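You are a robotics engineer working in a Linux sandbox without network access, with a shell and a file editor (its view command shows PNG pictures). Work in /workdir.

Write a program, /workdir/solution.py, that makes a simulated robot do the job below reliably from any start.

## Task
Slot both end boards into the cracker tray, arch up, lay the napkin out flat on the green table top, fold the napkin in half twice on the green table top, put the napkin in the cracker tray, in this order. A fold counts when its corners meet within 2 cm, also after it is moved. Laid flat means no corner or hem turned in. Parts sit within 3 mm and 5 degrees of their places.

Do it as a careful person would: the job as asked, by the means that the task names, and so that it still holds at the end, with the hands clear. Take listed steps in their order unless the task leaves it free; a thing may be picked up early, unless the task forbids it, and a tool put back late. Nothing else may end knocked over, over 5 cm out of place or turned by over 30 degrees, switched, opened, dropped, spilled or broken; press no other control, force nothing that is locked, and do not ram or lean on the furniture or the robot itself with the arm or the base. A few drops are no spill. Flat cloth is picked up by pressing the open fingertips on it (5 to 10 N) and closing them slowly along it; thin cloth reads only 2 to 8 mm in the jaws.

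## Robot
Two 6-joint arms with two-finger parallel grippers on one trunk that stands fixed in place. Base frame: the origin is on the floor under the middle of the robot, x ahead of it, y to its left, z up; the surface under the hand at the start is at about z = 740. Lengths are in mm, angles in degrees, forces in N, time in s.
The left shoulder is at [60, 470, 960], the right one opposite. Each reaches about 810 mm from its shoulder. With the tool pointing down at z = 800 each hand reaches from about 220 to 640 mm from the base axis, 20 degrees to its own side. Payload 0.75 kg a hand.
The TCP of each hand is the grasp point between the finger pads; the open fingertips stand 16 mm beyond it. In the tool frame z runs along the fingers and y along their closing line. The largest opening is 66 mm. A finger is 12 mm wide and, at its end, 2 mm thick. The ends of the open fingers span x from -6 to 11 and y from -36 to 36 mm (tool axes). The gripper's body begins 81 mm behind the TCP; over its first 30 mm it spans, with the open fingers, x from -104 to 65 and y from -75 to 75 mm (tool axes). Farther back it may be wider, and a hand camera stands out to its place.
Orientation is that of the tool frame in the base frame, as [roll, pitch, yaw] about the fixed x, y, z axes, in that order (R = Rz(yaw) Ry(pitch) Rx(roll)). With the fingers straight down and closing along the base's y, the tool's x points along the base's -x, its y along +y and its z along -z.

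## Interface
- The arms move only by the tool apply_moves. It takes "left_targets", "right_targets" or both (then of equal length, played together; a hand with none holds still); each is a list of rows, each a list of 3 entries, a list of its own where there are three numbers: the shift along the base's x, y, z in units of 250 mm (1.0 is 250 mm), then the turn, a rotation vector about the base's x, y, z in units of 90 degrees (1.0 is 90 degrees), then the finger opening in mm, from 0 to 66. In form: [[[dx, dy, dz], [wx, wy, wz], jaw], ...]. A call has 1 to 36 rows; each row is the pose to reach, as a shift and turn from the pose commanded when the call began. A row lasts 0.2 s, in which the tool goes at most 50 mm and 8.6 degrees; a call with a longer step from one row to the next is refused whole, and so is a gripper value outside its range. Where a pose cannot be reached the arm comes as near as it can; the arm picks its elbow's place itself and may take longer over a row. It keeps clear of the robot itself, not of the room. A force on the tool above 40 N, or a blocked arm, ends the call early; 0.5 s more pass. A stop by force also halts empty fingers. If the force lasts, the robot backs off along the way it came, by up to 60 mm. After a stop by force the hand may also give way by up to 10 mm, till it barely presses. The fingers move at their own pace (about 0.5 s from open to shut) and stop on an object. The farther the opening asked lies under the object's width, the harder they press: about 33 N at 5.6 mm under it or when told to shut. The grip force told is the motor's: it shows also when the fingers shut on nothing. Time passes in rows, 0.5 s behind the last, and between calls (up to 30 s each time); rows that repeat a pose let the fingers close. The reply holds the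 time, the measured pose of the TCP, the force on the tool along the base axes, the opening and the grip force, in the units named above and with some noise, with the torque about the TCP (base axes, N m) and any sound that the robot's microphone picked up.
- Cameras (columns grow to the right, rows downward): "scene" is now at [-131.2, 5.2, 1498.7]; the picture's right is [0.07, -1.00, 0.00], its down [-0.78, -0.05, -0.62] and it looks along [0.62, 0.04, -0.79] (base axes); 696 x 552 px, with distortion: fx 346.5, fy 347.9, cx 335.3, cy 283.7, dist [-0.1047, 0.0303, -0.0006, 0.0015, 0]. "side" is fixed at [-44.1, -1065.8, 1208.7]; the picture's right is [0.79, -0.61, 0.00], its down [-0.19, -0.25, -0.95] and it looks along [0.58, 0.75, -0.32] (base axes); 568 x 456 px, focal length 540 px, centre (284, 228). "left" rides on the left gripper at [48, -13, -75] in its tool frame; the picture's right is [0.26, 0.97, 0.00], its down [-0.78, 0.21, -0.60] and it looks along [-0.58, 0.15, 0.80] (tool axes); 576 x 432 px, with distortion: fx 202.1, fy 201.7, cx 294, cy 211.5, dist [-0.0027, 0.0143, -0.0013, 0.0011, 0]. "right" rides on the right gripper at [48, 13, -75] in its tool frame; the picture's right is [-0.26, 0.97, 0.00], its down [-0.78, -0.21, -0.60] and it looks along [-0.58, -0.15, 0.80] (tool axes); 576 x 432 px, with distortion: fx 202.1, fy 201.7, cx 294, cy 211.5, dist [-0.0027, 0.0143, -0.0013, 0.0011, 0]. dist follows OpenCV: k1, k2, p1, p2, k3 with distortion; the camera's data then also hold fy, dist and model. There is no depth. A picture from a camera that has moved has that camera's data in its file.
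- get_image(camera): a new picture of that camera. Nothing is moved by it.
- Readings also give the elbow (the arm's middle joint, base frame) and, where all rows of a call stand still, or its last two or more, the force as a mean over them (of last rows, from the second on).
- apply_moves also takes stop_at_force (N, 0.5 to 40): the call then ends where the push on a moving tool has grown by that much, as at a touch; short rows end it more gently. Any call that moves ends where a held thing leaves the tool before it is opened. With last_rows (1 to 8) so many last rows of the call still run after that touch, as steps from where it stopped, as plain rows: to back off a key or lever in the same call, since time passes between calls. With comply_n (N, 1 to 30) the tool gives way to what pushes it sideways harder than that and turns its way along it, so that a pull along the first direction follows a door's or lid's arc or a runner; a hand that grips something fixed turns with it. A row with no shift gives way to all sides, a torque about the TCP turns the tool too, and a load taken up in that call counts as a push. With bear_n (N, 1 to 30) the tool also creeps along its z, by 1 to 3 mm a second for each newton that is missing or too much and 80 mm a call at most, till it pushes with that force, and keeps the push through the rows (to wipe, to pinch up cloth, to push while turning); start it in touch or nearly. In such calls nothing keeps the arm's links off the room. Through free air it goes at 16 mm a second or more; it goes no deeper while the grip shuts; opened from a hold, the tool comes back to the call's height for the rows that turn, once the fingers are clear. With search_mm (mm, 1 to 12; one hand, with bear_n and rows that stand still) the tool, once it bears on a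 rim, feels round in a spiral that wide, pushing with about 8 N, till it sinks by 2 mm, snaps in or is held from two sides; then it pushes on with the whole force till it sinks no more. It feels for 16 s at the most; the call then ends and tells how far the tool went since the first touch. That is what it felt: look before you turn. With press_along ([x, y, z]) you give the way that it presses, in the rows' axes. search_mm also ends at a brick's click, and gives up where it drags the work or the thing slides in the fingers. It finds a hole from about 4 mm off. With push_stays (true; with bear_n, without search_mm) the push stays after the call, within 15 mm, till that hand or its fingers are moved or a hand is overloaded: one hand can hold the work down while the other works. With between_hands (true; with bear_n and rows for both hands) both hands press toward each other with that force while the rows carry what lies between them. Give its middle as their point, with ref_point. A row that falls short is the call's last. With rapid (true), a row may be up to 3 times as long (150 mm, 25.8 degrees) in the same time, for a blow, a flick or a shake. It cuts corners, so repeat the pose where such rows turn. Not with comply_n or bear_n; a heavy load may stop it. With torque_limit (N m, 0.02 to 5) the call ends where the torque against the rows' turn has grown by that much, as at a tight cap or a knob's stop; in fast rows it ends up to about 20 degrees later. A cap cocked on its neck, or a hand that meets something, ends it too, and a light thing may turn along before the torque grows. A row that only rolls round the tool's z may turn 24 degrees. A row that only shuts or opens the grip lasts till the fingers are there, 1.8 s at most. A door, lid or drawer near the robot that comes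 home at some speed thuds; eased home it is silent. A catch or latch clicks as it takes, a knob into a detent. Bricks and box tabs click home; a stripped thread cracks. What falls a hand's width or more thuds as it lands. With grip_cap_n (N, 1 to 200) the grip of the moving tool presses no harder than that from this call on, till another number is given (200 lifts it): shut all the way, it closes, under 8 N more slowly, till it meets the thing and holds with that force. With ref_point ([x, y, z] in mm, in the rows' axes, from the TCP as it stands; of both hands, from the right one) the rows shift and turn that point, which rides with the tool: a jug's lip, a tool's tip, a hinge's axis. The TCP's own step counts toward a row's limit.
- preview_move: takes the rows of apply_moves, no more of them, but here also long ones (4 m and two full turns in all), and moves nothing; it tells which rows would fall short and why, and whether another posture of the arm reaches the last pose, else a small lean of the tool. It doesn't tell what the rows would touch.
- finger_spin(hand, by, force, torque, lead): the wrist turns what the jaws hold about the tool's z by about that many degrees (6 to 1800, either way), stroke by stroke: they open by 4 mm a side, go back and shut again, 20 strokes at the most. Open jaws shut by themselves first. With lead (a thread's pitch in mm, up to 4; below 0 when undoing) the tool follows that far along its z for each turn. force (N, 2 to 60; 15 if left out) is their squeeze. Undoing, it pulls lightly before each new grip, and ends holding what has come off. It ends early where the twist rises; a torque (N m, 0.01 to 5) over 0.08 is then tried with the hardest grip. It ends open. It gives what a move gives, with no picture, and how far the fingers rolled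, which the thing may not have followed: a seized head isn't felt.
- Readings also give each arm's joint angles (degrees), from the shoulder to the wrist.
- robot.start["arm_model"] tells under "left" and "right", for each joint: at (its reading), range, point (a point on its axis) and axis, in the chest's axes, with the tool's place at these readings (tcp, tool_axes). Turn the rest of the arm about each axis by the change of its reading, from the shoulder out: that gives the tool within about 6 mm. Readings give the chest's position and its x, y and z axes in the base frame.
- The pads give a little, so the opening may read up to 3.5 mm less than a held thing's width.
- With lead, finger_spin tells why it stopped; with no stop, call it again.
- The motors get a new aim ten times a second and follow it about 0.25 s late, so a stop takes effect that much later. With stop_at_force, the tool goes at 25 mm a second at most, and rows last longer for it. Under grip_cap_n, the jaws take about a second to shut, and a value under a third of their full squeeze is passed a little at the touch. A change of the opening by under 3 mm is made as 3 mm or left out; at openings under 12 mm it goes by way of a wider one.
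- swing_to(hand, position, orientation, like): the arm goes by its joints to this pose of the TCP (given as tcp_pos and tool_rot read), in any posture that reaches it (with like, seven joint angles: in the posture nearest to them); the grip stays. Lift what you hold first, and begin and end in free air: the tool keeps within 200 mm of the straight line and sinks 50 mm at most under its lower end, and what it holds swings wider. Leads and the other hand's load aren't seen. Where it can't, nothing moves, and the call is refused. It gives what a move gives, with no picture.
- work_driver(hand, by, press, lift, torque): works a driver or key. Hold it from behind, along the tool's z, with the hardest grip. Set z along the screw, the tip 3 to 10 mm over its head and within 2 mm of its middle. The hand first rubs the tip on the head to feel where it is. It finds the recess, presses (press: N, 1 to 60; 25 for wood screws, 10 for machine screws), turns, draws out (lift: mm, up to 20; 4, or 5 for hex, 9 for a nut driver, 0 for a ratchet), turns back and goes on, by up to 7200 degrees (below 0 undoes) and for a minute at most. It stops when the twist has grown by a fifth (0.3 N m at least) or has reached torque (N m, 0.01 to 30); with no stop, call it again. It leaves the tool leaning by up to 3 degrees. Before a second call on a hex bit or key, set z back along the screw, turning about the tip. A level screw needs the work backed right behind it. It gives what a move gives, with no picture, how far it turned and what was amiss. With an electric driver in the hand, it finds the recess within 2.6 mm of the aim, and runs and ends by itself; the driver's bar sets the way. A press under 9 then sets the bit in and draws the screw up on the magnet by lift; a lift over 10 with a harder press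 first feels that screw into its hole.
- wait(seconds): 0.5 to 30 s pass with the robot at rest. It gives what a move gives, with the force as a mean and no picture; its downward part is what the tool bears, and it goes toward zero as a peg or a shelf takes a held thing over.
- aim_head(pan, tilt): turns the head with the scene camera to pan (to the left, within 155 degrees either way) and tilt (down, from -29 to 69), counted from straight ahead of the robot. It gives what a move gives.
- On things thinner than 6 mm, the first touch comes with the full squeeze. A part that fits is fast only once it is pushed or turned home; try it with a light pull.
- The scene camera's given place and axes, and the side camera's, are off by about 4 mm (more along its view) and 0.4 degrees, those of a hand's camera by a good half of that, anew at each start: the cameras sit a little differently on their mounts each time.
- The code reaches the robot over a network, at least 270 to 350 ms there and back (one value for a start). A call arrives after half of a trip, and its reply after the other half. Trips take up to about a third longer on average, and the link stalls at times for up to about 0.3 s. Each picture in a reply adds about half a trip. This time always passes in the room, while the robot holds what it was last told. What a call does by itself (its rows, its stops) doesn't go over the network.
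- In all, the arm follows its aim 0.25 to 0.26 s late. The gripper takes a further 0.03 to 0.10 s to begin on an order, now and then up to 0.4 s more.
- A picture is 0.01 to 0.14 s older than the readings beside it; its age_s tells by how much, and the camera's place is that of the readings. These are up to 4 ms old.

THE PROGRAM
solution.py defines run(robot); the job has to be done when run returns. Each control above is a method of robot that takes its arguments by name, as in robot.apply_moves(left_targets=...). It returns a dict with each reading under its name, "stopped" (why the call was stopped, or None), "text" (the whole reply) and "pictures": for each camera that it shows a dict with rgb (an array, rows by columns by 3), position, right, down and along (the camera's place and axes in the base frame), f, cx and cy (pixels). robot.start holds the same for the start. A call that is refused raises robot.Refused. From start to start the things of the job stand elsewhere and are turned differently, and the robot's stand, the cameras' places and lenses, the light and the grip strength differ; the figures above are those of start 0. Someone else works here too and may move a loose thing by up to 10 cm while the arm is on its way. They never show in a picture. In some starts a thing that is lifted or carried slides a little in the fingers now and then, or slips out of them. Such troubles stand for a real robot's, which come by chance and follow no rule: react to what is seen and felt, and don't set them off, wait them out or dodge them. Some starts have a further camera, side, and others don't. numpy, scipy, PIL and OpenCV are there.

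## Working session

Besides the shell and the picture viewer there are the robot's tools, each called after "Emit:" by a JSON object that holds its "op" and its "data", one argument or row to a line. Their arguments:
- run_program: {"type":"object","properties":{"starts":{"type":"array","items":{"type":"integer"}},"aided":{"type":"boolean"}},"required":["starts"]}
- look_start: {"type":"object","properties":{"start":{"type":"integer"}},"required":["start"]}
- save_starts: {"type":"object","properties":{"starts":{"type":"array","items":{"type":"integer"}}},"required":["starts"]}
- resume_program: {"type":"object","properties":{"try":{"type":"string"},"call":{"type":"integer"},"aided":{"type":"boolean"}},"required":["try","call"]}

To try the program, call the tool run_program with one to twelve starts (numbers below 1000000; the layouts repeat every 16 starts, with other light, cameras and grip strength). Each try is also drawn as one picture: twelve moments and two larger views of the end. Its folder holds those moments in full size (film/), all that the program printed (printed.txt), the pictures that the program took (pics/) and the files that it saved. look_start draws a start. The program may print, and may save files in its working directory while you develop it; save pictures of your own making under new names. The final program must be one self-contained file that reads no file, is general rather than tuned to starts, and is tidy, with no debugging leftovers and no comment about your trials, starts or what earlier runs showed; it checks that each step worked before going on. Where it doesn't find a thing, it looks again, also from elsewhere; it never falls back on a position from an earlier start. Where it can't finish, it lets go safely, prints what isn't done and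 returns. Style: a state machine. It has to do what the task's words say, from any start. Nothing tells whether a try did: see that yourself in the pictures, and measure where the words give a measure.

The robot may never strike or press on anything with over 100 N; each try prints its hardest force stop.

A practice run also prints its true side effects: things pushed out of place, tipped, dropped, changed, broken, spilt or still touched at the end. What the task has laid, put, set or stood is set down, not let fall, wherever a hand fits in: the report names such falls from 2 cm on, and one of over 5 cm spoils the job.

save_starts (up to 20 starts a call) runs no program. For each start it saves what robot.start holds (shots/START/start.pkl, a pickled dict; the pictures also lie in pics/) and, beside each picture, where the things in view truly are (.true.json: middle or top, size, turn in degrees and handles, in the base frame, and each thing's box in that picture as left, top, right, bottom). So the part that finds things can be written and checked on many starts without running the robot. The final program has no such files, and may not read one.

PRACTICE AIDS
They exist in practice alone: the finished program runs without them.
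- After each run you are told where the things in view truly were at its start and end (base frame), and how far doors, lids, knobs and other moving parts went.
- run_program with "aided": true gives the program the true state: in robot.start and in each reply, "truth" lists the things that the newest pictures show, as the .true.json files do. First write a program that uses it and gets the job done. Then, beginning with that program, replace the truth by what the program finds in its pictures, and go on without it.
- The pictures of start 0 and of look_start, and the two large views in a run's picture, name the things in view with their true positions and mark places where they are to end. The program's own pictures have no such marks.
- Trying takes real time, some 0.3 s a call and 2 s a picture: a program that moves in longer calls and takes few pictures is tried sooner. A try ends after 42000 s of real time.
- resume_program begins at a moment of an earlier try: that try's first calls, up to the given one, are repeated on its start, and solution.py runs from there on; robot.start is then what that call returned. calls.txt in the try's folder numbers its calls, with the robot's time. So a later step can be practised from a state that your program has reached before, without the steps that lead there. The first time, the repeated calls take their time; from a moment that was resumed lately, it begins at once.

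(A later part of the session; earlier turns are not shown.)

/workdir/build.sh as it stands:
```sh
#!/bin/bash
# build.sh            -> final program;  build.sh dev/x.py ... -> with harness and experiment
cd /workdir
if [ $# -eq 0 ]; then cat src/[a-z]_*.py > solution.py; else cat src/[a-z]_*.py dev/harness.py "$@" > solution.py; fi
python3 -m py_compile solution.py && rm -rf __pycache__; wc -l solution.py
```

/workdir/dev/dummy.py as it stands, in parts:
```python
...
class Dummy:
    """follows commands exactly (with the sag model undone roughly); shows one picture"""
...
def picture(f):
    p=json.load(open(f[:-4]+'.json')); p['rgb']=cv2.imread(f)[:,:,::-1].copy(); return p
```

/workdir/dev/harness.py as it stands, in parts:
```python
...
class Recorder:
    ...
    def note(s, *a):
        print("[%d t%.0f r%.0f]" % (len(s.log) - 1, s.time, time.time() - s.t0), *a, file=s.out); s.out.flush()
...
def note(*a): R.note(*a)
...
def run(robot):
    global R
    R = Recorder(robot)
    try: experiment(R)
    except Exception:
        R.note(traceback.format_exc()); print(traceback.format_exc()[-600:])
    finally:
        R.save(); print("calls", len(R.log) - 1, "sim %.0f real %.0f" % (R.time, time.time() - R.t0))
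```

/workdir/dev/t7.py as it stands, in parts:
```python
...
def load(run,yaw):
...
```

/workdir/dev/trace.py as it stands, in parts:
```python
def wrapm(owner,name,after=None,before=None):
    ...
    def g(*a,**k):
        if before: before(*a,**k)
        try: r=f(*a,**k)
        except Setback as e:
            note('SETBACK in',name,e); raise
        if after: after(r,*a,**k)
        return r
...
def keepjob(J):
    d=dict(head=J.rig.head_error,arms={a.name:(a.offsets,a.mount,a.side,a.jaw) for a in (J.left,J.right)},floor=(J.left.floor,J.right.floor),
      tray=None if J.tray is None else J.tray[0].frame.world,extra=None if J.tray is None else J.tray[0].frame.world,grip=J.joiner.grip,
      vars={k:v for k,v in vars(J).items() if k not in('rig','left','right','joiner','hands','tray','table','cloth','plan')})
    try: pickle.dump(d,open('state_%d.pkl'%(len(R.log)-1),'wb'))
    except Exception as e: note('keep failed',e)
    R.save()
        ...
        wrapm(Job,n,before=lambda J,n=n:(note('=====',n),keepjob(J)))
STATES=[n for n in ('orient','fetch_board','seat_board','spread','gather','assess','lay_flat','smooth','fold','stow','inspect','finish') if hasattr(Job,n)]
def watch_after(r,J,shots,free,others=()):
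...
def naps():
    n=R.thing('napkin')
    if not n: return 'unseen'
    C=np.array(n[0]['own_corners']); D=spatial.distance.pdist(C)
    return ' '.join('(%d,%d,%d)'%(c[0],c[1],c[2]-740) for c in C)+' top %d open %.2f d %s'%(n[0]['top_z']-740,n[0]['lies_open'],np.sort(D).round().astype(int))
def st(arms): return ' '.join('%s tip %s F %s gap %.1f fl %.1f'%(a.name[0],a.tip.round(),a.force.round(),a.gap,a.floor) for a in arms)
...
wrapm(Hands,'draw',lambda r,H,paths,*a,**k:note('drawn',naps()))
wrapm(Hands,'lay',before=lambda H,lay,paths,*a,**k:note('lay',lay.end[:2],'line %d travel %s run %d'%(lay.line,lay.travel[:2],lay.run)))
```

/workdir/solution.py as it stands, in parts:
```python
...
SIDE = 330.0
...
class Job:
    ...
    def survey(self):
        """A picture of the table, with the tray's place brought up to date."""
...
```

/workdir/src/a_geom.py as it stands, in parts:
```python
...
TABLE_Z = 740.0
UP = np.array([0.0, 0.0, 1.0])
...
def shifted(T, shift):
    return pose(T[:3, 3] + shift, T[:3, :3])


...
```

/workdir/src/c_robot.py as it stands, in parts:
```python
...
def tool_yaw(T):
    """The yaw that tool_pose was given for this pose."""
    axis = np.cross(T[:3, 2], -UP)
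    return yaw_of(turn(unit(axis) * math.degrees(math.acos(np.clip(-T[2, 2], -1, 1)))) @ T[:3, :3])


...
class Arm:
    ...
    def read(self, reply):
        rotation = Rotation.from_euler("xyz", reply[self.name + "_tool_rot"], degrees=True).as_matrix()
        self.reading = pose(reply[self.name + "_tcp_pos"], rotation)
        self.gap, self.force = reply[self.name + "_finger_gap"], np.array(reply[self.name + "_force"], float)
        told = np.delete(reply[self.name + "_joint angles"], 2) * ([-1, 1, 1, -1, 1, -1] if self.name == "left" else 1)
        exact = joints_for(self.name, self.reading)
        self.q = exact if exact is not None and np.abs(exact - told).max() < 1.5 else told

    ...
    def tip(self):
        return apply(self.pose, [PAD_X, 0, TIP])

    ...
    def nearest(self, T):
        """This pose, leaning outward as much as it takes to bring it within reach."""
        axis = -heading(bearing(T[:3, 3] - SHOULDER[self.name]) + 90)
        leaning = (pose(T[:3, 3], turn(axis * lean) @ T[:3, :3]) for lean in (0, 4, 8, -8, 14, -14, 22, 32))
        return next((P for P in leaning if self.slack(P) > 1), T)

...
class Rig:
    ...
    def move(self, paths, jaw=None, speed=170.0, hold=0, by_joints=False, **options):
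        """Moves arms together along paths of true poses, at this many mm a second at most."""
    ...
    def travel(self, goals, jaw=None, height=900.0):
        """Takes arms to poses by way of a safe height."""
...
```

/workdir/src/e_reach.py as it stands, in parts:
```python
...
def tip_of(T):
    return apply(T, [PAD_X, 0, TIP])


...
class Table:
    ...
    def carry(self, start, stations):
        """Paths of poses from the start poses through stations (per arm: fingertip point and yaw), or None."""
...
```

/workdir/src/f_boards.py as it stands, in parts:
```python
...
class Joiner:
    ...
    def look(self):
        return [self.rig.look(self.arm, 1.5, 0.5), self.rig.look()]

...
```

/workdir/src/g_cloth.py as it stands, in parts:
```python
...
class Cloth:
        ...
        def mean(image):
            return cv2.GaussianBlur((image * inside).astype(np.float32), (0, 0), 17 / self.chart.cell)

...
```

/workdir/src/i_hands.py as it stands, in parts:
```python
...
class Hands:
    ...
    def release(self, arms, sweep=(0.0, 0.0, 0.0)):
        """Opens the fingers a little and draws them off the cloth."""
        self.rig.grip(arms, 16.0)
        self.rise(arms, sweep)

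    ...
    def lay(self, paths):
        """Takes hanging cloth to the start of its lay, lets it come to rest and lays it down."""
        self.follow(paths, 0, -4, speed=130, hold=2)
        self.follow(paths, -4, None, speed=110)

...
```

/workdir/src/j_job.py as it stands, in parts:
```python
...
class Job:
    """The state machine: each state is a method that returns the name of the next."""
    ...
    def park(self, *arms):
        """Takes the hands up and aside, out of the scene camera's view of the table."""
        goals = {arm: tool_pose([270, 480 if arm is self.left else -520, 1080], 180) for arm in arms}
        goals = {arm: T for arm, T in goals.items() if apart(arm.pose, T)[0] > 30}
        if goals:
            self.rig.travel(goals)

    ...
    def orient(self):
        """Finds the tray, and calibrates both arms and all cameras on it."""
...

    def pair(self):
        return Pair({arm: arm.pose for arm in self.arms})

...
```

```bash
cd /workdir; python3 - <<'E'
p='/workdir/src/j_job.py'; s=open(p).read()
s=s.replace('''    def pair(self):
''','''    def set_down(self):
        """Lays what the hands still hold of the napkin on the free middle of the table."""
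        holding = [arm for arm in self.arms if arm.jaw == 0 and arm.gap > 0.9]
        if holding and max(arm.tip[2] for arm in holding) > TABLE_Z + 70:
            self.park(*(arm for arm in self.arms if arm not in holding))
            middle = np.mean([arm.tip for arm in holding], axis=0)
            way = self.home + UP * 12 - middle
            paths = self.table.carry({arm: arm.pose for arm in holding}, [
                {arm: (arm.tip + way * part, tool_yaw(arm.pose)) for arm in holding}
                for part in ([0.6, 0.6, 0.0], [0.8, 0.8, 0.5], [1.0, 1.0, 1.0])])
            self.rig.move(paths or {arm: arm.nearest(shifted(arm.pose, way * UP + UP * 60)) for arm in holding}, speed=110)
        if holding:
            self.hands.release(holding)
        return "spread"

    def pair(self):
''')
open(p,'w').write(s)
p='/workdir/dev/trace.py'; s=open(p).read()
s=s.replace("'spread','gather',","'spread','gather','hang','set_down',").replace("not in('rig',","not in('rig','arms',")
s=s[:s.index("wrapm(Hands,'lay'")]+'''wrapm(Hands,'unpinch',lambda r,H,arms,*a,**k:note('unpinched',naps()))
wrapm(Hands,'stretch',lambda r,H,a,b:(note('stretched',st([a,b]),'span %.0f'%np.linalg.norm(a.tip-b.tip)),H.rig.look(),note('   ',naps())))
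wrapm(Hands,'take',before=lambda H,poses,*a,**k:note('take',*['%s %s yaw %.0f lean %.0f'%(a.name[0],tip_of(T)[:2].round(),tool_yaw(T),math.degrees(math.acos(min(-T[2,2],1)))) for a,T in poses.items()]))
def laynote(lay): return 'end %s line %d travel %s run %d'%(lay.end[:2],lay.line,lay.travel[:2],lay.run)
wrapm(globals(),'plan_opening',lambda r,t,p,h,l,way,w:note('lay',laynote(r[0]),'flip' if r[0].way!=way else 'noflip','w',w))
wrapm(globals(),'plan_fold',lambda r,*a:note('lay',laynote(r[1])))
wrapm(Cloth,'edges',lambda r,*a:note('edges',[(round(c,1),a[:2].astype(int).tolist(),b[:2].astype(int).tolist()) for c,a,b in r[:3]]))
'''
open(p,'w').write(s)
E
cat > dev/e15.py <<'E'
def experiment(R):
    J=Job(R); J.orient(); state='spread'; hangs=0
    for k in range(16):
        if state=='hang':
            hangs+=1
            if hangs>3: break
        try: state=getattr(J,state)()
        except Setback as e:
            J.setbacks[state]=J.setbacks.get(state,0)+1; state='set_down'
    keepjob(J); print(J.setbacks)
E
./build.sh dev/trace.py dev/e15.py
```

```text
1898 solution.py
```

Emit:
{"op": "run_program", "data": {
  "starts": [0,1,2,3,4,6,7,8,10,12,13,15],
  "aided": true
}}

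```text
start 0: the program ran to its end; ended at 40 s after 17 calls; force stops 0; side effects: none; picture: runs/022_start0/film.png
truly, at the start (base frame, mm): cracker tray middle [418.0, -350.0, 761.0], turned -8.0 degrees; end board middle [612.0, -293.0, 775.0], turned -100.0 degrees; end board middle [655.0, -301.0, 775.0], turned -100.0 degrees; napkin middle [425.0, 376.0, 759.0], its own corners [[376.0, 390.0, 740.0], [350.0, 308.0, 741.0], [526.0, 376.0, 741.0], [437.0, 501.0, 741.0]], 28% lying open; green table top top [595.0, 40.0, 740.0], turned -90.0 degrees; cracker tray top [418.0, -350.0, 748.0], turned -8.0 degrees; pineapple pulp bundle middle [365.0, -740.0, 763.0], turned -90.0 degrees; small saucer middle [365.0, -740.0, 748.0], turned -90.0 degrees; juice glass middle [345.0, -855.0, 765.0], turned -90.0 degrees; wooden piston middle [400.0, -635.0, 763.0], turned -90.0 degrees; perforated sleeve middle [535.0, -665.0, 775.0], turned -90.0 degrees; juice pan middle [519.0, -815.0, 753.0], turned -90.0 degrees; press frame middle [472.0, -1040.0, 858.0], turned -90.0 degrees
truly, at the end (base frame, mm): cracker tray middle [418.0, -350.0, 761.0], turned -8.0 degrees; end board middle [612.0, -293.0, 775.0], turned -100.0 degrees; end board middle [655.0, -301.0, 775.0], turned -100.0 degrees; napkin middle [425.0, 376.0, 759.0], its own corners [[376.0, 390.0, 740.0], [350.0, 308.0, 741.0], [526.0, 376.0, 741.0], [437.0, 501.0, 741.0]], 28% lying open; green table top top [595.0, 40.0, 740.0], turned -90.0 degrees; cracker tray top [418.0, -350.0, 748.0], turned -8.0 degrees; wooden piston middle [400.0, -635.0, 763.0], turned -90.0 degrees; pineapple pulp bundle middle [365.0, -740.0, 763.0], turned -90.0 degrees; small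 saucer middle [365.0, -740.0, 748.0], turned -90.0 degrees; perforated sleeve middle [535.0, -665.0, 775.0], turned -90.0 degrees
~~~~~~~~~~~^^
  File "solution.py", line 1830, in g
    if after: after(r,*a,**k)
              ~~~~~^^^^^^^^^^
  File "solution.py", line 1876, in view_after
    c=J.cloth; note('VIEW',naps()); note('   cloth',c.corners[:,:2].round().astype(int).tolist(),'len',c.lengths.round(),'blunt',c.blunt.round(),'rag',c.ragged.round(),'area %.2f'%(c.area/SIDE**2))
                                                                                                                                                                                     ^^^^^^
AttributeError: 'Cloth' object has no attribute 'area'

calls 17 sim 37 real 98

start 1: the program ran to its end; ended at 39 s after 17 calls; force stops 0; side effects: none; picture: runs/022_start1/film.png
truly, at the start (base frame, mm): cracker tray middle [449.0, -191.0, 761.0], turned -166.0 degrees; end board middle [701.0, -272.0, 775.0], turned -118.0 degrees; end board middle [740.0, -292.0, 775.0], turned -118.0 degrees; napkin middle [422.0, 370.0, 758.0], its own corners [[381.0, 408.0, 741.0], [324.0, 338.0, 741.0], [523.0, 322.0, 741.0], [490.0, 478.0, 741.0]], 28% lying open; green table top top [645.0, 40.0, 740.0], turned -90.0 degrees; cracker tray top [449.0, -191.0, 748.0], turned -166.0 degrees; pineapple pulp bundle middle [415.0, -740.0, 763.0], turned -90.0 degrees; small saucer middle [415.0, -740.0, 748.0], turned -90.0 degrees; wooden piston middle [450.0, -635.0, 763.0], turned -90.0 degrees; juice glass middle [395.0, -855.0, 765.0], turned -90.0 degrees; perforated sleeve middle [585.0, -665.0, 775.0], turned -90.0 degrees; juice pan middle [569.0, -815.0, 753.0],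 turned -90.0 degrees
truly, at the end (base frame, mm): cracker tray middle [449.0, -191.0, 761.0], turned -166.0 degrees; end board middle [701.0, -272.0, 775.0], turned -118.0 degrees; end board middle [740.0, -292.0, 775.0], turned -118.0 degrees; napkin middle [422.0, 370.0, 758.0], its own corners [[381.0, 408.0, 741.0], [324.0, 338.0, 741.0], [523.0, 322.0, 741.0], [490.0, 478.0, 741.0]], 28% lying open; green table top top [645.0, 40.0, 740.0], turned -90.0 degrees; cracker tray top [449.0, -191.0, 748.0], turned -166.0 degrees; wooden piston middle [450.0, -635.0, 763.0], turned -90.0 degrees; pineapple pulp bundle middle [415.0, -740.0, 763.0], turned -90.0 degrees; small saucer middle [415.0, -740.0, 748.0], turned -90.0 degrees
~~~~~~~~~~~^^
  File "solution.py", line 1830, in g
    if after: after(r,*a,**k)
              ~~~~~^^^^^^^^^^
  File "solution.py", line 1876, in view_after
    c=J.cloth; note('VIEW',naps()); note('   cloth',c.corners[:,:2].round().astype(int).tolist(),'len',c.lengths.round(),'blunt',c.blunt.round(),'rag',c.ragged.round(),'area %.2f'%(c.area/SIDE**2))
                                                                                                                                                                                     ^^^^^^
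AttributeError: 'Cloth' object has no attribute 'area'

calls 17 sim 37 real 99

start 2: the program ran to its end; ended at 38 s after 17 calls; force stops 0; side effects: none; picture: runs/022_start2/film.png
truly, at the start (base frame, mm): cracker tray middle [420.0, -344.0, 761.0], turned 176.0 degrees; end board middle [635.0, -310.0, 775.0], turned -120.0 degrees; end board middle [673.0, -332.0, 775.0], turned -120.0 degrees; napkin middle [454.0, 333.0, 758.0], its own corners [[426.0, 385.0, 741.0], [341.0, 343.0, 741.0], [533.0, 252.0, 741.0], [528.0, 413.0, 743.0]], 29% lying open; green table top top [595.0, 40.0, 740.0], turned -90.0 degrees; cracker tray top [420.0, -344.0, 748.0], turned 176.0 degrees; pineapple pulp bundle middle [365.0, -740.0, 763.0], turned -90.0 degrees; small saucer middle [365.0, -740.0, 748.0], turned -90.0 degrees; juice glass middle [345.0, -855.0, 765.0], turned -90.0 degrees; wooden piston middle [400.0, -635.0, 763.0], turned -90.0 degrees; perforated sleeve middle [535.0, -665.0, 775.0], turned -90.0 degrees; juice pan middle [519.0, -815.0, 753.0], turned -90.0 degrees
truly, at the end (base frame, mm): cracker tray middle [420.0, -344.0, 761.0], turned 176.0 degrees; end board middle [635.0, -310.0, 775.0], turned -120.0 degrees; end board middle [673.0, -332.0, 775.0], turned -120.0 degrees; napkin middle [454.0, 333.0, 758.0], its own corners [[426.0, 385.0, 741.0], [341.0, 343.0, 741.0], [533.0, 252.0, 741.0], [528.0, 413.0, 743.0]], 29% lying open; green table top top [595.0, 40.0, 740.0], turned -90.0 degrees; cracker tray top [420.0, -344.0, 748.0], turned 176.0 degrees; wooden piston middle [400.0, -635.0, 763.0], turned -90.0 degrees; pineapple pulp bundle middle [365.0, -740.0, 763.0], turned -90.0 degrees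; small saucer middle [365.0, -740.0, 748.0], turned -90.0 degrees; perforated sleeve middle [535.0, -665.0, 775.0], turned -90.0 degrees
~~~~~~~~~~~^^
  File "solution.py", line 1830, in g
    if after: after(r,*a,**k)
              ~~~~~^^^^^^^^^^
  File "solution.py", line 1876, in view_after
    c=J.cloth; note('VIEW',naps()); note('   cloth',c.corners[:,:2].round().astype(int).tolist(),'len',c.lengths.round(),'blunt',c.blunt.round(),'rag',c.ragged.round(),'area %.2f'%(c.area/SIDE**2))
                                                                                                                                                                                     ^^^^^^
AttributeError: 'Cloth' object has no attribute 'area'

calls 17 sim 36 real 98

start 3: the program ran to its end; ended at 37 s after 17 calls; force stops 0; side effects: none; picture: runs/022_start3/film.png
truly, at the start (base frame, mm): cracker tray middle [424.0, -257.0, 761.0], turned -95.0 degrees; end board middle [646.0, -157.0, 775.0], turned -86.0 degrees; end board middle [690.0, -154.0, 775.0], turned -86.0 degrees; napkin middle [503.0, 403.0, 756.0], its own corners [[456.0, 439.0, 740.0], [428.0, 330.0, 741.0], [617.0, 362.0, 741.0], [582.0, 530.0, 741.0]], 32% lying open; green table top top [595.0, 90.0, 740.0], turned -90.0 degrees; cracker tray top [424.0, -257.0, 748.0], turned -95.0 degrees; pineapple pulp bundle middle [365.0, -690.0, 763.0], turned -90.0 degrees; juice glass middle [345.0, -805.0, 765.0], turned -90.0 degrees; small saucer middle [365.0, -690.0, 748.0], turned -90.0 degrees; juice pan middle [519.0, -765.0, 753.0], turned -90.0 degrees; perforated sleeve middle [535.0, -615.0, 775.0], turned -90.0 degrees; wooden piston middle [400.0, -585.0, 763.0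], turned -90.0 degrees; press frame middle [472.0, -990.0, 858.0], turned -90.0 degrees
truly, at the end (base frame, mm): cracker tray middle [424.0, -257.0, 761.0], turned -95.0 degrees; end board middle [646.0, -157.0, 775.0], turned -86.0 degrees; end board middle [690.0, -154.0, 775.0], turned -86.0 degrees; napkin middle [503.0, 403.0, 756.0], its own corners [[456.0, 439.0, 740.0], [428.0, 330.0, 741.0], [617.0, 362.0, 741.0], [582.0, 530.0, 741.0]], 32% lying open; green table top top [595.0, 90.0, 740.0], turned -90.0 degrees; cracker tray top [424.0, -257.0, 748.0], turned -95.0 degrees; wooden piston middle [400.0, -585.0, 763.0], turned -90.0 degrees; pineapple pulp bundle middle [365.0, -690.0, 763.0], turned -90.0 degrees; small saucer middle [365.0, -690.0, 748.0], turned -90.0 degrees; perforated sleeve middle [535.0, -615.0, 775.0], turned -90.0 degrees; juice glass middle [345.0, -805.0, 765.0], turned -90.0 degrees
~~~~~~~~~~~^^
  File "solution.py", line 1830, in g
    if after: after(r,*a,**k)
              ~~~~~^^^^^^^^^^
  File "solution.py", line 1876, in view_after
    c=J.cloth; note('VIEW',naps()); note('   cloth',c.corners[:,:2].round().astype(int).tolist(),'len',c.lengths.round(),'blunt',c.blunt.round(),'rag',c.ragged.round(),'area %.2f'%(c.area/SIDE**2))
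                                                                                                                                                                                     ^^^^^^
AttributeError: 'Cloth' object has no attribute 'area'

calls 17 sim 35 real 97

start 4: the program ran to its end; ended at 37 s after 17 calls; force stops 0; side effects: none; picture: runs/022_start4/film.png
truly, at the start (base frame, mm): cracker tray middle [351.0, -256.0, 761.0], turned -87.0 degrees; end board middle [565.0, -134.0, 775.0], turned -111.0 degrees; end board middle [606.0, -149.0, 775.0], turned -111.0 degrees; napkin middle [397.0, 352.0, 759.0], its own corners [[378.0, 427.0, 741.0], [302.0, 354.0, 741.0], [480.0, 277.0, 741.0], [510.0, 408.0, 741.0]], 26% lying open; green table top top [545.0, 90.0, 740.0], turned -90.0 degrees; cracker tray top [351.0, -256.0, 748.0], turned -87.0 degrees; pineapple pulp bundle middle [315.0, -690.0, 763.0], turned -90.0 degrees; small saucer middle [315.0, -690.0, 748.0], turned -90.0 degrees; wooden piston middle [350.0, -585.0, 763.0], turned -90.0 degrees; perforated sleeve middle [485.0, -615.0, 775.0], turned -90.0 degrees; juice glass middle [295.0, -805.0, 765.0], turned -90.0 degrees; juice pan middle [469.0, -765.0, 753.0], turned -90.0 degrees; press frame middle [422.0, -990.0, 858.0], turned -90.0 degrees
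truly, at the end (base frame, mm): cracker tray middle [351.0, -256.0, 761.0], turned -87.0 degrees; end board middle [565.0, -134.0, 775.0], turned -111.0 degrees; end board middle [606.0, -149.0, 775.0], turned -111.0 degrees; napkin middle [397.0, 352.0, 759.0], its own corners [[378.0, 427.0, 741.0], [302.0, 354.0, 741.0], [480.0, 277.0, 741.0], [510.0, 408.0, 741.0]], 26% lying open; green table top top [545.0, 90.0, 740.0], turned -90.0 degrees; cracker tray top [351.0, -256.0, 748.0], turned -87.0 degrees; wooden piston middle [350.0, -585.0, 763.0], turned -90.0 degrees; pineapple pulp bundle middle [315.0, -690.0, 763.0], turned -90.0 degrees; small saucer middle [315.0, -690.0, 748.0], turned -90.0 degrees; perforated sleeve middle [485.0, -615.0, 775.0], turned -90.0 degrees; juice glass middle [295.0, -805.0, 765.0], turned -90.0 degrees
~~~~~~~~~~~^^
  File "solution.py", line 1830, in g
    if after: after(r,*a,**k)
              ~~~~~^^^^^^^^^^
  File "solution.py", line 1876, in view_after
    c=J.cloth; note('VIEW',naps()); note('   cloth',c.corners[:,:2].round().astype(int).tolist(),'len',c.lengths.round(),'blunt',c.blunt.round(),'rag',c.ragged.round(),'area %.2f'%(c.area/SIDE**2))
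                                                                                                                                                                                     ^^^^^^
AttributeError: 'Cloth' object has no attribute 'area'

calls 17 sim 35 real 90

start 6: the program ran to its end; ended at 39 s after 17 calls; force stops 0; side effects: none; picture: runs/022_start6/film.png
truly, at the start (base frame, mm): cracker tray middle [352.0, -332.0, 761.0], turned -84.0 degrees; end board middle [595.0, -253.0, 775.0], turned -81.0 degrees; end board middle [638.0, -246.0, 775.0], turned -81.0 degrees; napkin middle [344.0, 309.0, 760.0], its own corners [[311.0, 363.0, 741.0], [246.0, 282.0, 742.0], [453.0, 275.0, 741.0], [368.0, 401.0, 743.0]], 25% lying open; green table top top [545.0, 90.0, 740.0], turned -90.0 degrees; cracker tray top [352.0, -332.0, 748.0], turned -84.0 degrees; pineapple pulp bundle middle [315.0, -690.0, 763.0], turned -90.0 degrees; small saucer middle [315.0, -690.0, 748.0], turned -90.0 degrees; juice glass middle [295.0, -805.0, 765.0], turned -90.0 degrees; wooden piston middle [350.0, -585.0, 763.0], turned -90.0 degrees; perforated sleeve middle [485.0, -615.0, 775.0], turned -90.0 degrees; juice pan middle [469.0, -765.0, 753.0], turned -90.0 degrees; press frame middle [422.0, -990.0, 858.0], turned -90.0 degrees; leaflet middle [694.0, 172.0, 873.0], turned -100.0 degrees
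truly, at the end (base frame, mm): cracker tray middle [352.0, -332.0, 761.0], turned -84.0 degrees; end board middle [595.0, -253.0, 775.0], turned -81.0 degrees; end board middle [638.0, -246.0, 775.0], turned -81.0 degrees; napkin middle [344.0, 309.0, 760.0], its own corners [[311.0, 363.0, 741.0], [246.0, 282.0, 742.0], [453.0, 275.0, 741.0], [368.0, 401.0, 743.0]], 25% lying open; green table top top [545.0, 90.0, 740.0], turned -90.0 degrees; cracker tray top [352.0, -332.0, 748.0], turned -84.0 degrees; wooden piston middle [350.0, -585.0, 763.0], turned -90.0 degrees; pineapple pulp bundle middle [315.0, -690.0, 763.0], turned -90.0 degrees; small saucer middle [315.0, -690.0, 748.0], turned -90.0 degrees; perforated sleeve middle [485.0, -615.0, 775.0], turned -90.0 degrees; juice glass middle [295.0, -805.0, 765.0], turned -90.0 degrees
~~~~~~~~~~~^^
  File "solution.py", line 1830, in g
    if after: after(r,*a,**k)
              ~~~~~^^^^^^^^^^
  File "solution.py", line 1876, in view_after
    c=J.cloth; note('VIEW',naps()); note('   cloth',c.corners[:,:2].round().astype(int).tolist(),'len',c.lengths.round(),'blunt',c.blunt.round(),'rag',c.ragged.round(),'area %.2f'%(c.area/SIDE**2))
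                                                                                                                                                                                     ^^^^^^
AttributeError: 'Cloth' object has no attribute 'area'

calls 17 sim 36 real 99

start 7: the program ran to its end; ended at 37 s after 17 calls; force stops 0; side effects: none; picture: runs/022_start7/film.png
truly, at the start (base frame, mm): cracker tray middle [462.0, -347.0, 761.0], turned 92.0 degrees; end board middle [663.0, -233.0, 775.0], turned -81.0 degrees; end board middle [706.0, -226.0, 775.0], turned -81.0 degrees; napkin middle [449.0, 323.0, 758.0], its own corners [[412.0, 355.0, 741.0], [344.0, 309.0, 742.0], [527.0, 256.0, 741.0], [544.0, 413.0, 741.0]], 28% lying open; green table top top [645.0, 40.0, 740.0], turned -90.0 degrees; cracker tray top [462.0, -347.0, 748.0], turned 92.0 degrees; pineapple pulp bundle middle [415.0, -740.0, 763.0], turned -90.0 degrees; small saucer middle [415.0, -740.0, 748.0], turned -90.0 degrees; juice glass middle [395.0, -855.0, 765.0], turned -90.0 degrees; wooden piston middle [450.0, -635.0, 763.0], turned -90.0 degrees; perforated sleeve middle [585.0, -665.0, 775.0], turned -90.0 degrees; juice pan middle [569.0, -815.0, 753.0], turned -90.0 degrees
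truly, at the end (base frame, mm): cracker tray middle [462.0, -347.0, 761.0], turned 92.0 degrees; end board middle [663.0, -233.0, 775.0], turned -81.0 degrees; end board middle [706.0, -226.0, 775.0], turned -81.0 degrees; napkin middle [449.0, 323.0, 758.0], its own corners [[412.0, 355.0, 741.0], [344.0, 309.0, 742.0], [527.0, 256.0, 741.0], [544.0, 413.0, 741.0]], 28% lying open; green table top top [645.0, 40.0, 740.0], turned -90.0 degrees; cracker tray top [462.0, -347.0, 748.0], turned 92.0 degrees; wooden piston middle [450.0, -635.0, 763.0], turned -90.0 degrees; pineapple pulp bundle middle [415.0, -740.0, 763.0], turned -90.0 degrees; small saucer middle [415.0, -740.0, 748.0], turned -90.0 degrees
~~~~~~~~~~~^^
  File "solution.py", line 1830, in g
    if after: after(r,*a,**k)
              ~~~~~^^^^^^^^^^
  File "solution.py", line 1876, in view_after
    c=J.cloth; note('VIEW',naps()); note('   cloth',c.corners[:,:2].round().astype(int).tolist(),'len',c.lengths.round(),'blunt',c.blunt.round(),'rag',c.ragged.round(),'area %.2f'%(c.area/SIDE**2))
                                                                                                                                                                                     ^^^^^^
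AttributeError: 'Cloth' object has no attribute 'area'

calls 17 sim 34 real 92

start 8: the program ran to its end; ended at 38 s after 17 calls; force stops 0; side effects: none; picture: runs/022_start8/film.png
truly, at the start (base frame, mm): cracker tray middle [374.0, -252.0, 761.0], turned -87.0 degrees; end board middle [619.0, -223.0, 775.0], turned -91.0 degrees; end board middle [663.0, -223.0, 775.0], turned -91.0 degrees; napkin middle [382.0, 425.0, 758.0], its own corners [[342.0, 457.0, 741.0], [292.0, 379.0, 748.0], [485.0, 420.0, 741.0], [444.0, 556.0, 741.0]], 27% lying open; green table top top [545.0, 90.0, 740.0], turned -90.0 degrees; cracker tray top [374.0, -252.0, 748.0], turned -87.0 degrees; pineapple pulp bundle middle [315.0, -690.0, 763.0], turned -90.0 degrees; small saucer middle [315.0, -690.0, 748.0], turned -90.0 degrees; juice glass middle [295.0, -805.0, 765.0], turned -90.0 degrees; perforated sleeve middle [485.0, -615.0, 775.0], turned -90.0 degrees; wooden piston middle [350.0, -585.0, 763.0], turned -90.0 degrees; leaflet middle [739.0, 182.0, 873.0], turned -85.0 degrees; juice pan middle [469.0, -765.0, 753.0], turned -90.0 degrees; press frame middle [422.0, -990.0, 858.0], turned -90.0 degrees
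truly, at the end (base frame, mm): cracker tray middle [374.0, -252.0, 761.0], turned -87.0 degrees; end board middle [619.0, -223.0, 775.0], turned -91.0 degrees; end board middle [663.0, -223.0, 775.0], turned -91.0 degrees; napkin middle [382.0, 425.0, 758.0], its own corners [[342.0, 457.0, 741.0], [292.0, 379.0, 748.0], [485.0, 420.0, 741.0], [444.0, 556.0, 741.0]], 27% lying open; green table top top [545.0, 90.0, 740.0], turned -90.0 degrees; cracker tray top [374.0, -252.0, 748.0], turned -87.0 degrees; wooden piston middle [350.0, -585.0, 763.0], turned -90.0 degrees; pineapple pulp bundle middle [315.0, -690.0, 763.0], turned -90.0 degrees; small saucer middle [315.0, -690.0, 748.0], turned -90.0 degrees; perforated sleeve middle [485.0, -615.0, 775.0], turned -90.0 degrees; juice glass middle [295.0, -805.0, 765.0], turned -90.0 degrees
~~~~~~~~~~~^^
  File "solution.py", line 1830, in g
    if after: after(r,*a,**k)
              ~~~~~^^^^^^^^^^
  File "solution.py", line 1876, in view_after
    c=J.cloth; note('VIEW',naps()); note('   cloth',c.corners[:,:2].round().astype(int).tolist(),'len',c.lengths.round(),'blunt',c.blunt.round(),'rag',c.ragged.round(),'area %.2f'%(c.area/SIDE**2))
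                                                                                                                                                                                     ^^^^^^
AttributeError: 'Cloth' object has no attribute 'area'

calls 17 sim 35 real 99

start 10: the program ran to its end; ended at 37 s after 17 calls; force stops 0; side effects: none; picture: runs/022_start10/film.png
truly, at the start (base frame, mm): cracker tray middle [358.0, -330.0, 761.0], turned -94.0 degrees; end board middle [549.0, -142.0, 775.0], turned -101.0 degrees; end board middle [592.0, -151.0, 775.0], turned -101.0 degrees; napkin middle [368.0, 307.0, 759.0], its own corners [[337.0, 347.0, 741.0], [260.0, 296.0, 741.0], [458.0, 227.0, 741.0], [481.0, 399.0, 762.0]], 30% lying open; green table top top [545.0, 40.0, 740.0], turned -90.0 degrees; cracker tray top [358.0, -330.0, 748.0], turned -94.0 degrees; pineapple pulp bundle middle [315.0, -740.0, 763.0], turned -90.0 degrees; small saucer middle [315.0, -740.0, 748.0], turned -90.0 degrees; wooden piston middle [350.0, -635.0, 763.0], turned -90.0 degrees; perforated sleeve middle [485.0, -665.0, 775.0], turned -90.0 degrees; juice glass middle [295.0, -855.0, 765.0], turned -90.0 degrees; juice pan middle [469.0, -815.0, 753.0], turned -90.0 degrees; leaflet middle [734.0, 78.0, 873.0], turned -91.0 degrees; press frame middle [422.0, -1040.0, 858.0], turned -90.0 degrees
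truly, at the end (base frame, mm): cracker tray middle [358.0, -330.0, 761.0], turned -94.0 degrees; end board middle [549.0, -142.0, 775.0], turned -101.0 degrees; end board middle [592.0, -151.0, 775.0], turned -101.0 degrees; napkin middle [368.0, 307.0, 759.0], its own corners [[337.0, 347.0, 741.0], [260.0, 296.0, 741.0], [458.0, 227.0, 741.0], [481.0, 399.0, 762.0]], 30% lying open; green table top top [545.0, 40.0, 740.0], turned -90.0 degrees; cracker tray top [358.0, -330.0, 748.0], turned -94.0 degrees; wooden piston middle [350.0, -635.0, 763.0], turned -90.0 degrees; pineapple pulp bundle middle [315.0, -740.0, 763.0], turned -90.0 degrees; perforated sleeve middle [485.0, -665.0, 775.0], turned -90.0 degrees; small saucer middle [315.0, -740.0, 748.0], turned -90.0 degrees
~~~~~~~~~~~^^
  File "solution.py", line 1830, in g
    if after: after(r,*a,**k)
              ~~~~~^^^^^^^^^^
  File "solution.py", line 1876, in view_after
    c=J.cloth; note('VIEW',naps()); note('   cloth',c.corners[:,:2].round().astype(int).tolist(),'len',c.lengths.round(),'blunt',c.blunt.round(),'rag',c.ragged.round(),'area %.2f'%(c.area/SIDE**2))
                                                                                                                                                                                     ^^^^^^
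AttributeError: 'Cloth' object has no attribute 'area'

calls 17 sim 36 real 92

start 12: the program ran to its end; ended at 37 s after 17 calls; force stops 0; side effects: none; picture: runs/022_start12/film.png
truly, at the start (base frame, mm): cracker tray middle [409.0, -299.0, 761.0], turned -98.0 degrees; end board middle [644.0, -271.0, 775.0], turned -124.0 degrees; end board middle [681.0, -296.0, 775.0], turned -124.0 degrees; napkin middle [437.0, 291.0, 757.0], its own corners [[389.0, 340.0, 740.0], [327.0, 268.0, 742.0], [538.0, 235.0, 741.0], [494.0, 418.0, 741.0]], 33% lying open; green table top top [595.0, 40.0, 740.0], turned -90.0 degrees; cracker tray top [409.0, -299.0, 748.0], turned -98.0 degrees; pineapple pulp bundle middle [365.0, -740.0, 763.0], turned -90.0 degrees; small saucer middle [365.0, -740.0, 748.0], turned -90.0 degrees; wooden piston middle [400.0, -635.0, 763.0], turned -90.0 degrees; juice glass middle [345.0, -855.0, 765.0], turned -90.0 degrees; perforated sleeve middle [535.0, -665.0, 775.0], turned -90.0 degrees; juice pan middle [519.0, -815.0, 753.0], turned -90.0 degrees; press frame middle [472.0, -1040.0, 858.0], turned -90.0 degrees
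truly, at the end (base frame, mm): cracker tray middle [409.0, -299.0, 761.0], turned -98.0 degrees; end board middle [644.0, -271.0, 775.0], turned -124.0 degrees; end board middle [681.0, -296.0, 775.0], turned -124.0 degrees; napkin middle [437.0, 291.0, 757.0], its own corners [[389.0, 340.0, 740.0], [327.0, 268.0, 742.0], [538.0, 235.0, 741.0], [494.0, 418.0, 741.0]], 33% lying open; green table top top [595.0, 40.0, 740.0], turned -90.0 degrees; cracker tray top [409.0, -299.0, 748.0], turned -98.0 degrees; wooden piston middle [400.0, -635.0, 763.0], turned -90.0 degrees; pineapple pulp bundle middle [365.0, -740.0, 763.0], turned -90.0 degrees; small saucer middle [365.0, -740.0, 748.0], turned -90.0 degrees; perforated sleeve middle [535.0, -665.0, 775.0], turned -90.0 degrees
~~~~~~~~~~~^^
  File "solution.py", line 1830, in g
    if after: after(r,*a,**k)
              ~~~~~^^^^^^^^^^
  File "solution.py", line 1876, in view_after
    c=J.cloth; note('VIEW',naps()); note('   cloth',c.corners[:,:2].round().astype(int).tolist(),'len',c.lengths.round(),'blunt',c.blunt.round(),'rag',c.ragged.round(),'area %.2f'%(c.area/SIDE**2))
                                                                                                                                                                                     ^^^^^^
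AttributeError: 'Cloth' object has no attribute 'area'

calls 17 sim 35 real 98

start 13: the program ran to its end; ended at 38 s after 17 calls; force stops 0; side effects: none; picture: runs/022_start13/film.png
truly, at the start (base frame, mm): cracker tray middle [363.0, -240.0, 761.0], turned -93.0 degrees; end board middle [573.0, -130.0, 775.0], turned -118.0 degrees; end board middle [612.0, -151.0, 775.0], turned -118.0 degrees; napkin middle [368.0, 427.0, 761.0], its own corners [[323.0, 471.0, 741.0], [273.0, 386.0, 748.0], [477.0, 423.0, 741.0], [433.0, 533.0, 741.0]], 24% lying open; green table top top [545.0, 90.0, 740.0], turned -90.0 degrees; cracker tray top [363.0, -240.0, 748.0], turned -93.0 degrees; pineapple pulp bundle middle [315.0, -690.0, 763.0], turned -90.0 degrees; small saucer middle [315.0, -690.0, 748.0], turned -90.0 degrees; wooden piston middle [350.0, -585.0, 763.0], turned -90.0 degrees; perforated sleeve middle [485.0, -615.0, 775.0], turned -90.0 degrees; juice glass middle [295.0, -805.0, 765.0], turned -90.0 degrees; juice pan middle [469.0, -765.0, 753.0], turned -90.0 degrees; press frame middle [422.0, -990.0, 858.0], turned -90.0 degrees
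truly, at the end (base frame, mm): cracker tray middle [363.0, -240.0, 761.0], turned -93.0 degrees; end board middle [573.0, -130.0, 775.0], turned -118.0 degrees; end board middle [612.0, -151.0, 775.0], turned -118.0 degrees; napkin middle [368.0, 427.0, 761.0], its own corners [[323.0, 471.0, 741.0], [273.0, 386.0, 748.0], [477.0, 423.0, 741.0], [433.0, 533.0, 741.0]], 24% lying open; green table top top [545.0, 90.0, 740.0], turned -90.0 degrees; cracker tray top [363.0, -240.0, 748.0], turned -93.0 degrees; wooden piston middle [350.0, -585.0, 763.0], turned -90.0 degrees; pineapple pulp bundle middle [315.0, -690.0, 763.0], turned -90.0 degrees; small saucer middle [315.0, -690.0, 748.0], turned -90.0 degrees; perforated sleeve middle [485.0, -615.0, 775.0], turned -90.0 degrees; juice glass middle [295.0, -805.0, 765.0], turned -90.0 degrees
~~~~~~~~~~~^^
  File "solution.py", line 1830, in g
    if after: after(r,*a,**k)
              ~~~~~^^^^^^^^^^
  File "solution.py", line 1876, in view_after
    c=J.cloth; note('VIEW',naps()); note('   cloth',c.corners[:,:2].round().astype(int).tolist(),'len',c.lengths.round(),'blunt',c.blunt.round(),'rag',c.ragged.round(),'area %.2f'%(c.area/SIDE**2))
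                                                                                                                                                                                     ^^^^^^
AttributeError: 'Cloth' object has no attribute 'area'

calls 17 sim 36 real 95

start 15: the program ran to its end; ended at 36 s after 17 calls; force stops 0; side effects: none; picture: runs/022_start15/film.png
truly, at the start (base frame, mm): cracker tray middle [360.0, -174.0, 761.0], turned -93.0 degrees; end board middle [586.0, -141.0, 775.0], turned -76.0 degrees; end board middle [628.0, -130.0, 775.0], turned -76.0 degrees; napkin middle [422.0, 405.0, 757.0], its own corners [[385.0, 452.0, 741.0], [315.0, 373.0, 741.0], [524.0, 367.0, 741.0], [532.0, 508.0, 745.0]], 30% lying open; green table top top [545.0, 90.0, 740.0], turned -90.0 degrees; cracker tray top [360.0, -174.0, 748.0], turned -93.0 degrees; pineapple pulp bundle middle [315.0, -690.0, 763.0], turned -90.0 degrees; perforated sleeve middle [485.0, -615.0, 775.0], turned -90.0 degrees; small saucer middle [315.0, -690.0, 748.0], turned -90.0 degrees; wooden piston middle [350.0, -585.0, 763.0], turned -90.0 degrees; juice glass middle [295.0, -805.0, 765.0], turned -90.0 degrees; juice pan middle [469.0, -765.0, 753.0], turned -90.0 degrees; press frame middle [422.0, -990.0, 858.0], turned -90.0 degrees
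truly, at the end (base frame, mm): cracker tray middle [360.0, -174.0, 761.0], turned -93.0 degrees; end board middle [586.0, -141.0, 775.0], turned -76.0 degrees; end board middle [628.0, -130.0, 775.0], turned -76.0 degrees; napkin middle [422.0, 405.0, 757.0], its own corners [[385.0, 452.0, 741.0], [315.0, 373.0, 741.0], [524.0, 367.0, 741.0], [532.0, 508.0, 745.0]], 30% lying open; green table top top [545.0, 90.0, 740.0], turned -90.0 degrees; cracker tray top [360.0, -174.0, 748.0], turned -93.0 degrees; wooden piston middle [350.0, -585.0, 763.0], turned -90.0 degrees; pineapple pulp bundle middle [315.0, -690.0, 763.0], turned -90.0 degrees; small saucer middle [315.0, -690.0, 748.0], turned -90.0 degrees; perforated sleeve middle [485.0, -615.0, 775.0], turned -90.0 degrees; juice glass middle [295.0, -805.0, 765.0], turned -90.0 degrees
~~~~~~~~~~~^^
  File "solution.py", line 1830, in g
    if after: after(r,*a,**k)
              ~~~~~^^^^^^^^^^
  File "solution.py", line 1876, in view_after
    c=J.cloth; note('VIEW',naps()); note('   cloth',c.corners[:,:2].round().astype(int).tolist(),'len',c.lengths.round(),'blunt',c.blunt.round(),'rag',c.ragged.round(),'area %.2f'%(c.area/SIDE**2))
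                                                                                                                                                                                     ^^^^^^
AttributeError: 'Cloth' object has no attribute 'area'

calls 17 sim 35 real 92
```

```bash
cd /workdir; python3 - <<'E'
p='/workdir/dev/trace.py'; s=open(p).read()
s=s.replace("c.area/SIDE**2","c.share")
s=s.replace("        if before: before(*a,**k)\n","        if before: safe(before,*a,**k)\n").replace("        if after: after(r,*a,**k)\n","        if after: safe(after,r,*a,**k)\n")
s='''def safe(f,*a,**k):
    try: f(*a,**k)
    except Exception as e: note('HOOK FAILED',repr(e))
'''+s
open(p,'w').write(s)
p='/workdir/dev/harness.py'; s=open(p).read()
s=s.replace("print(traceback.format_exc()[-600:])","print(traceback.format_exc()[-150:])")
open(p,'w').write(s)
E
cat > dev/dry.py <<'E'
# dry run of the built solution.py on a dummy robot: dry.py picture...
from dummy import *
os.makedirs('/tmp/dry',exist_ok=True); os.chdir('/tmp/dry')
st=pickle.load(open('/workdir/shots/9/start.pkl','rb'))
for f in sys.argv[1:] or ['008_start9/pics/068']:
    G={}; exec(compile(open('/workdir/solution.py').read(),'solution.py','exec'),G)
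    G['Job'].orient=lambda J:(J.survey(),'spread')[1]
    G['run'](Dummy(st,picture('/workdir/runs/'+f+'_scene.png')))
    t=open('dev.txt').read(); print(len(t.split('\n')),'lines;',[l[:150] for l in t.split('\n') if 'HOOK' in l or 'SETBACK' in l or 'Error' in l][:4])
E
./build.sh dev/trace.py dev/e15.py; cd dev; python3 dry.py
```

```text
1901 solution.py
{}
calls 42 sim 105 real 6
58 lines; []
```

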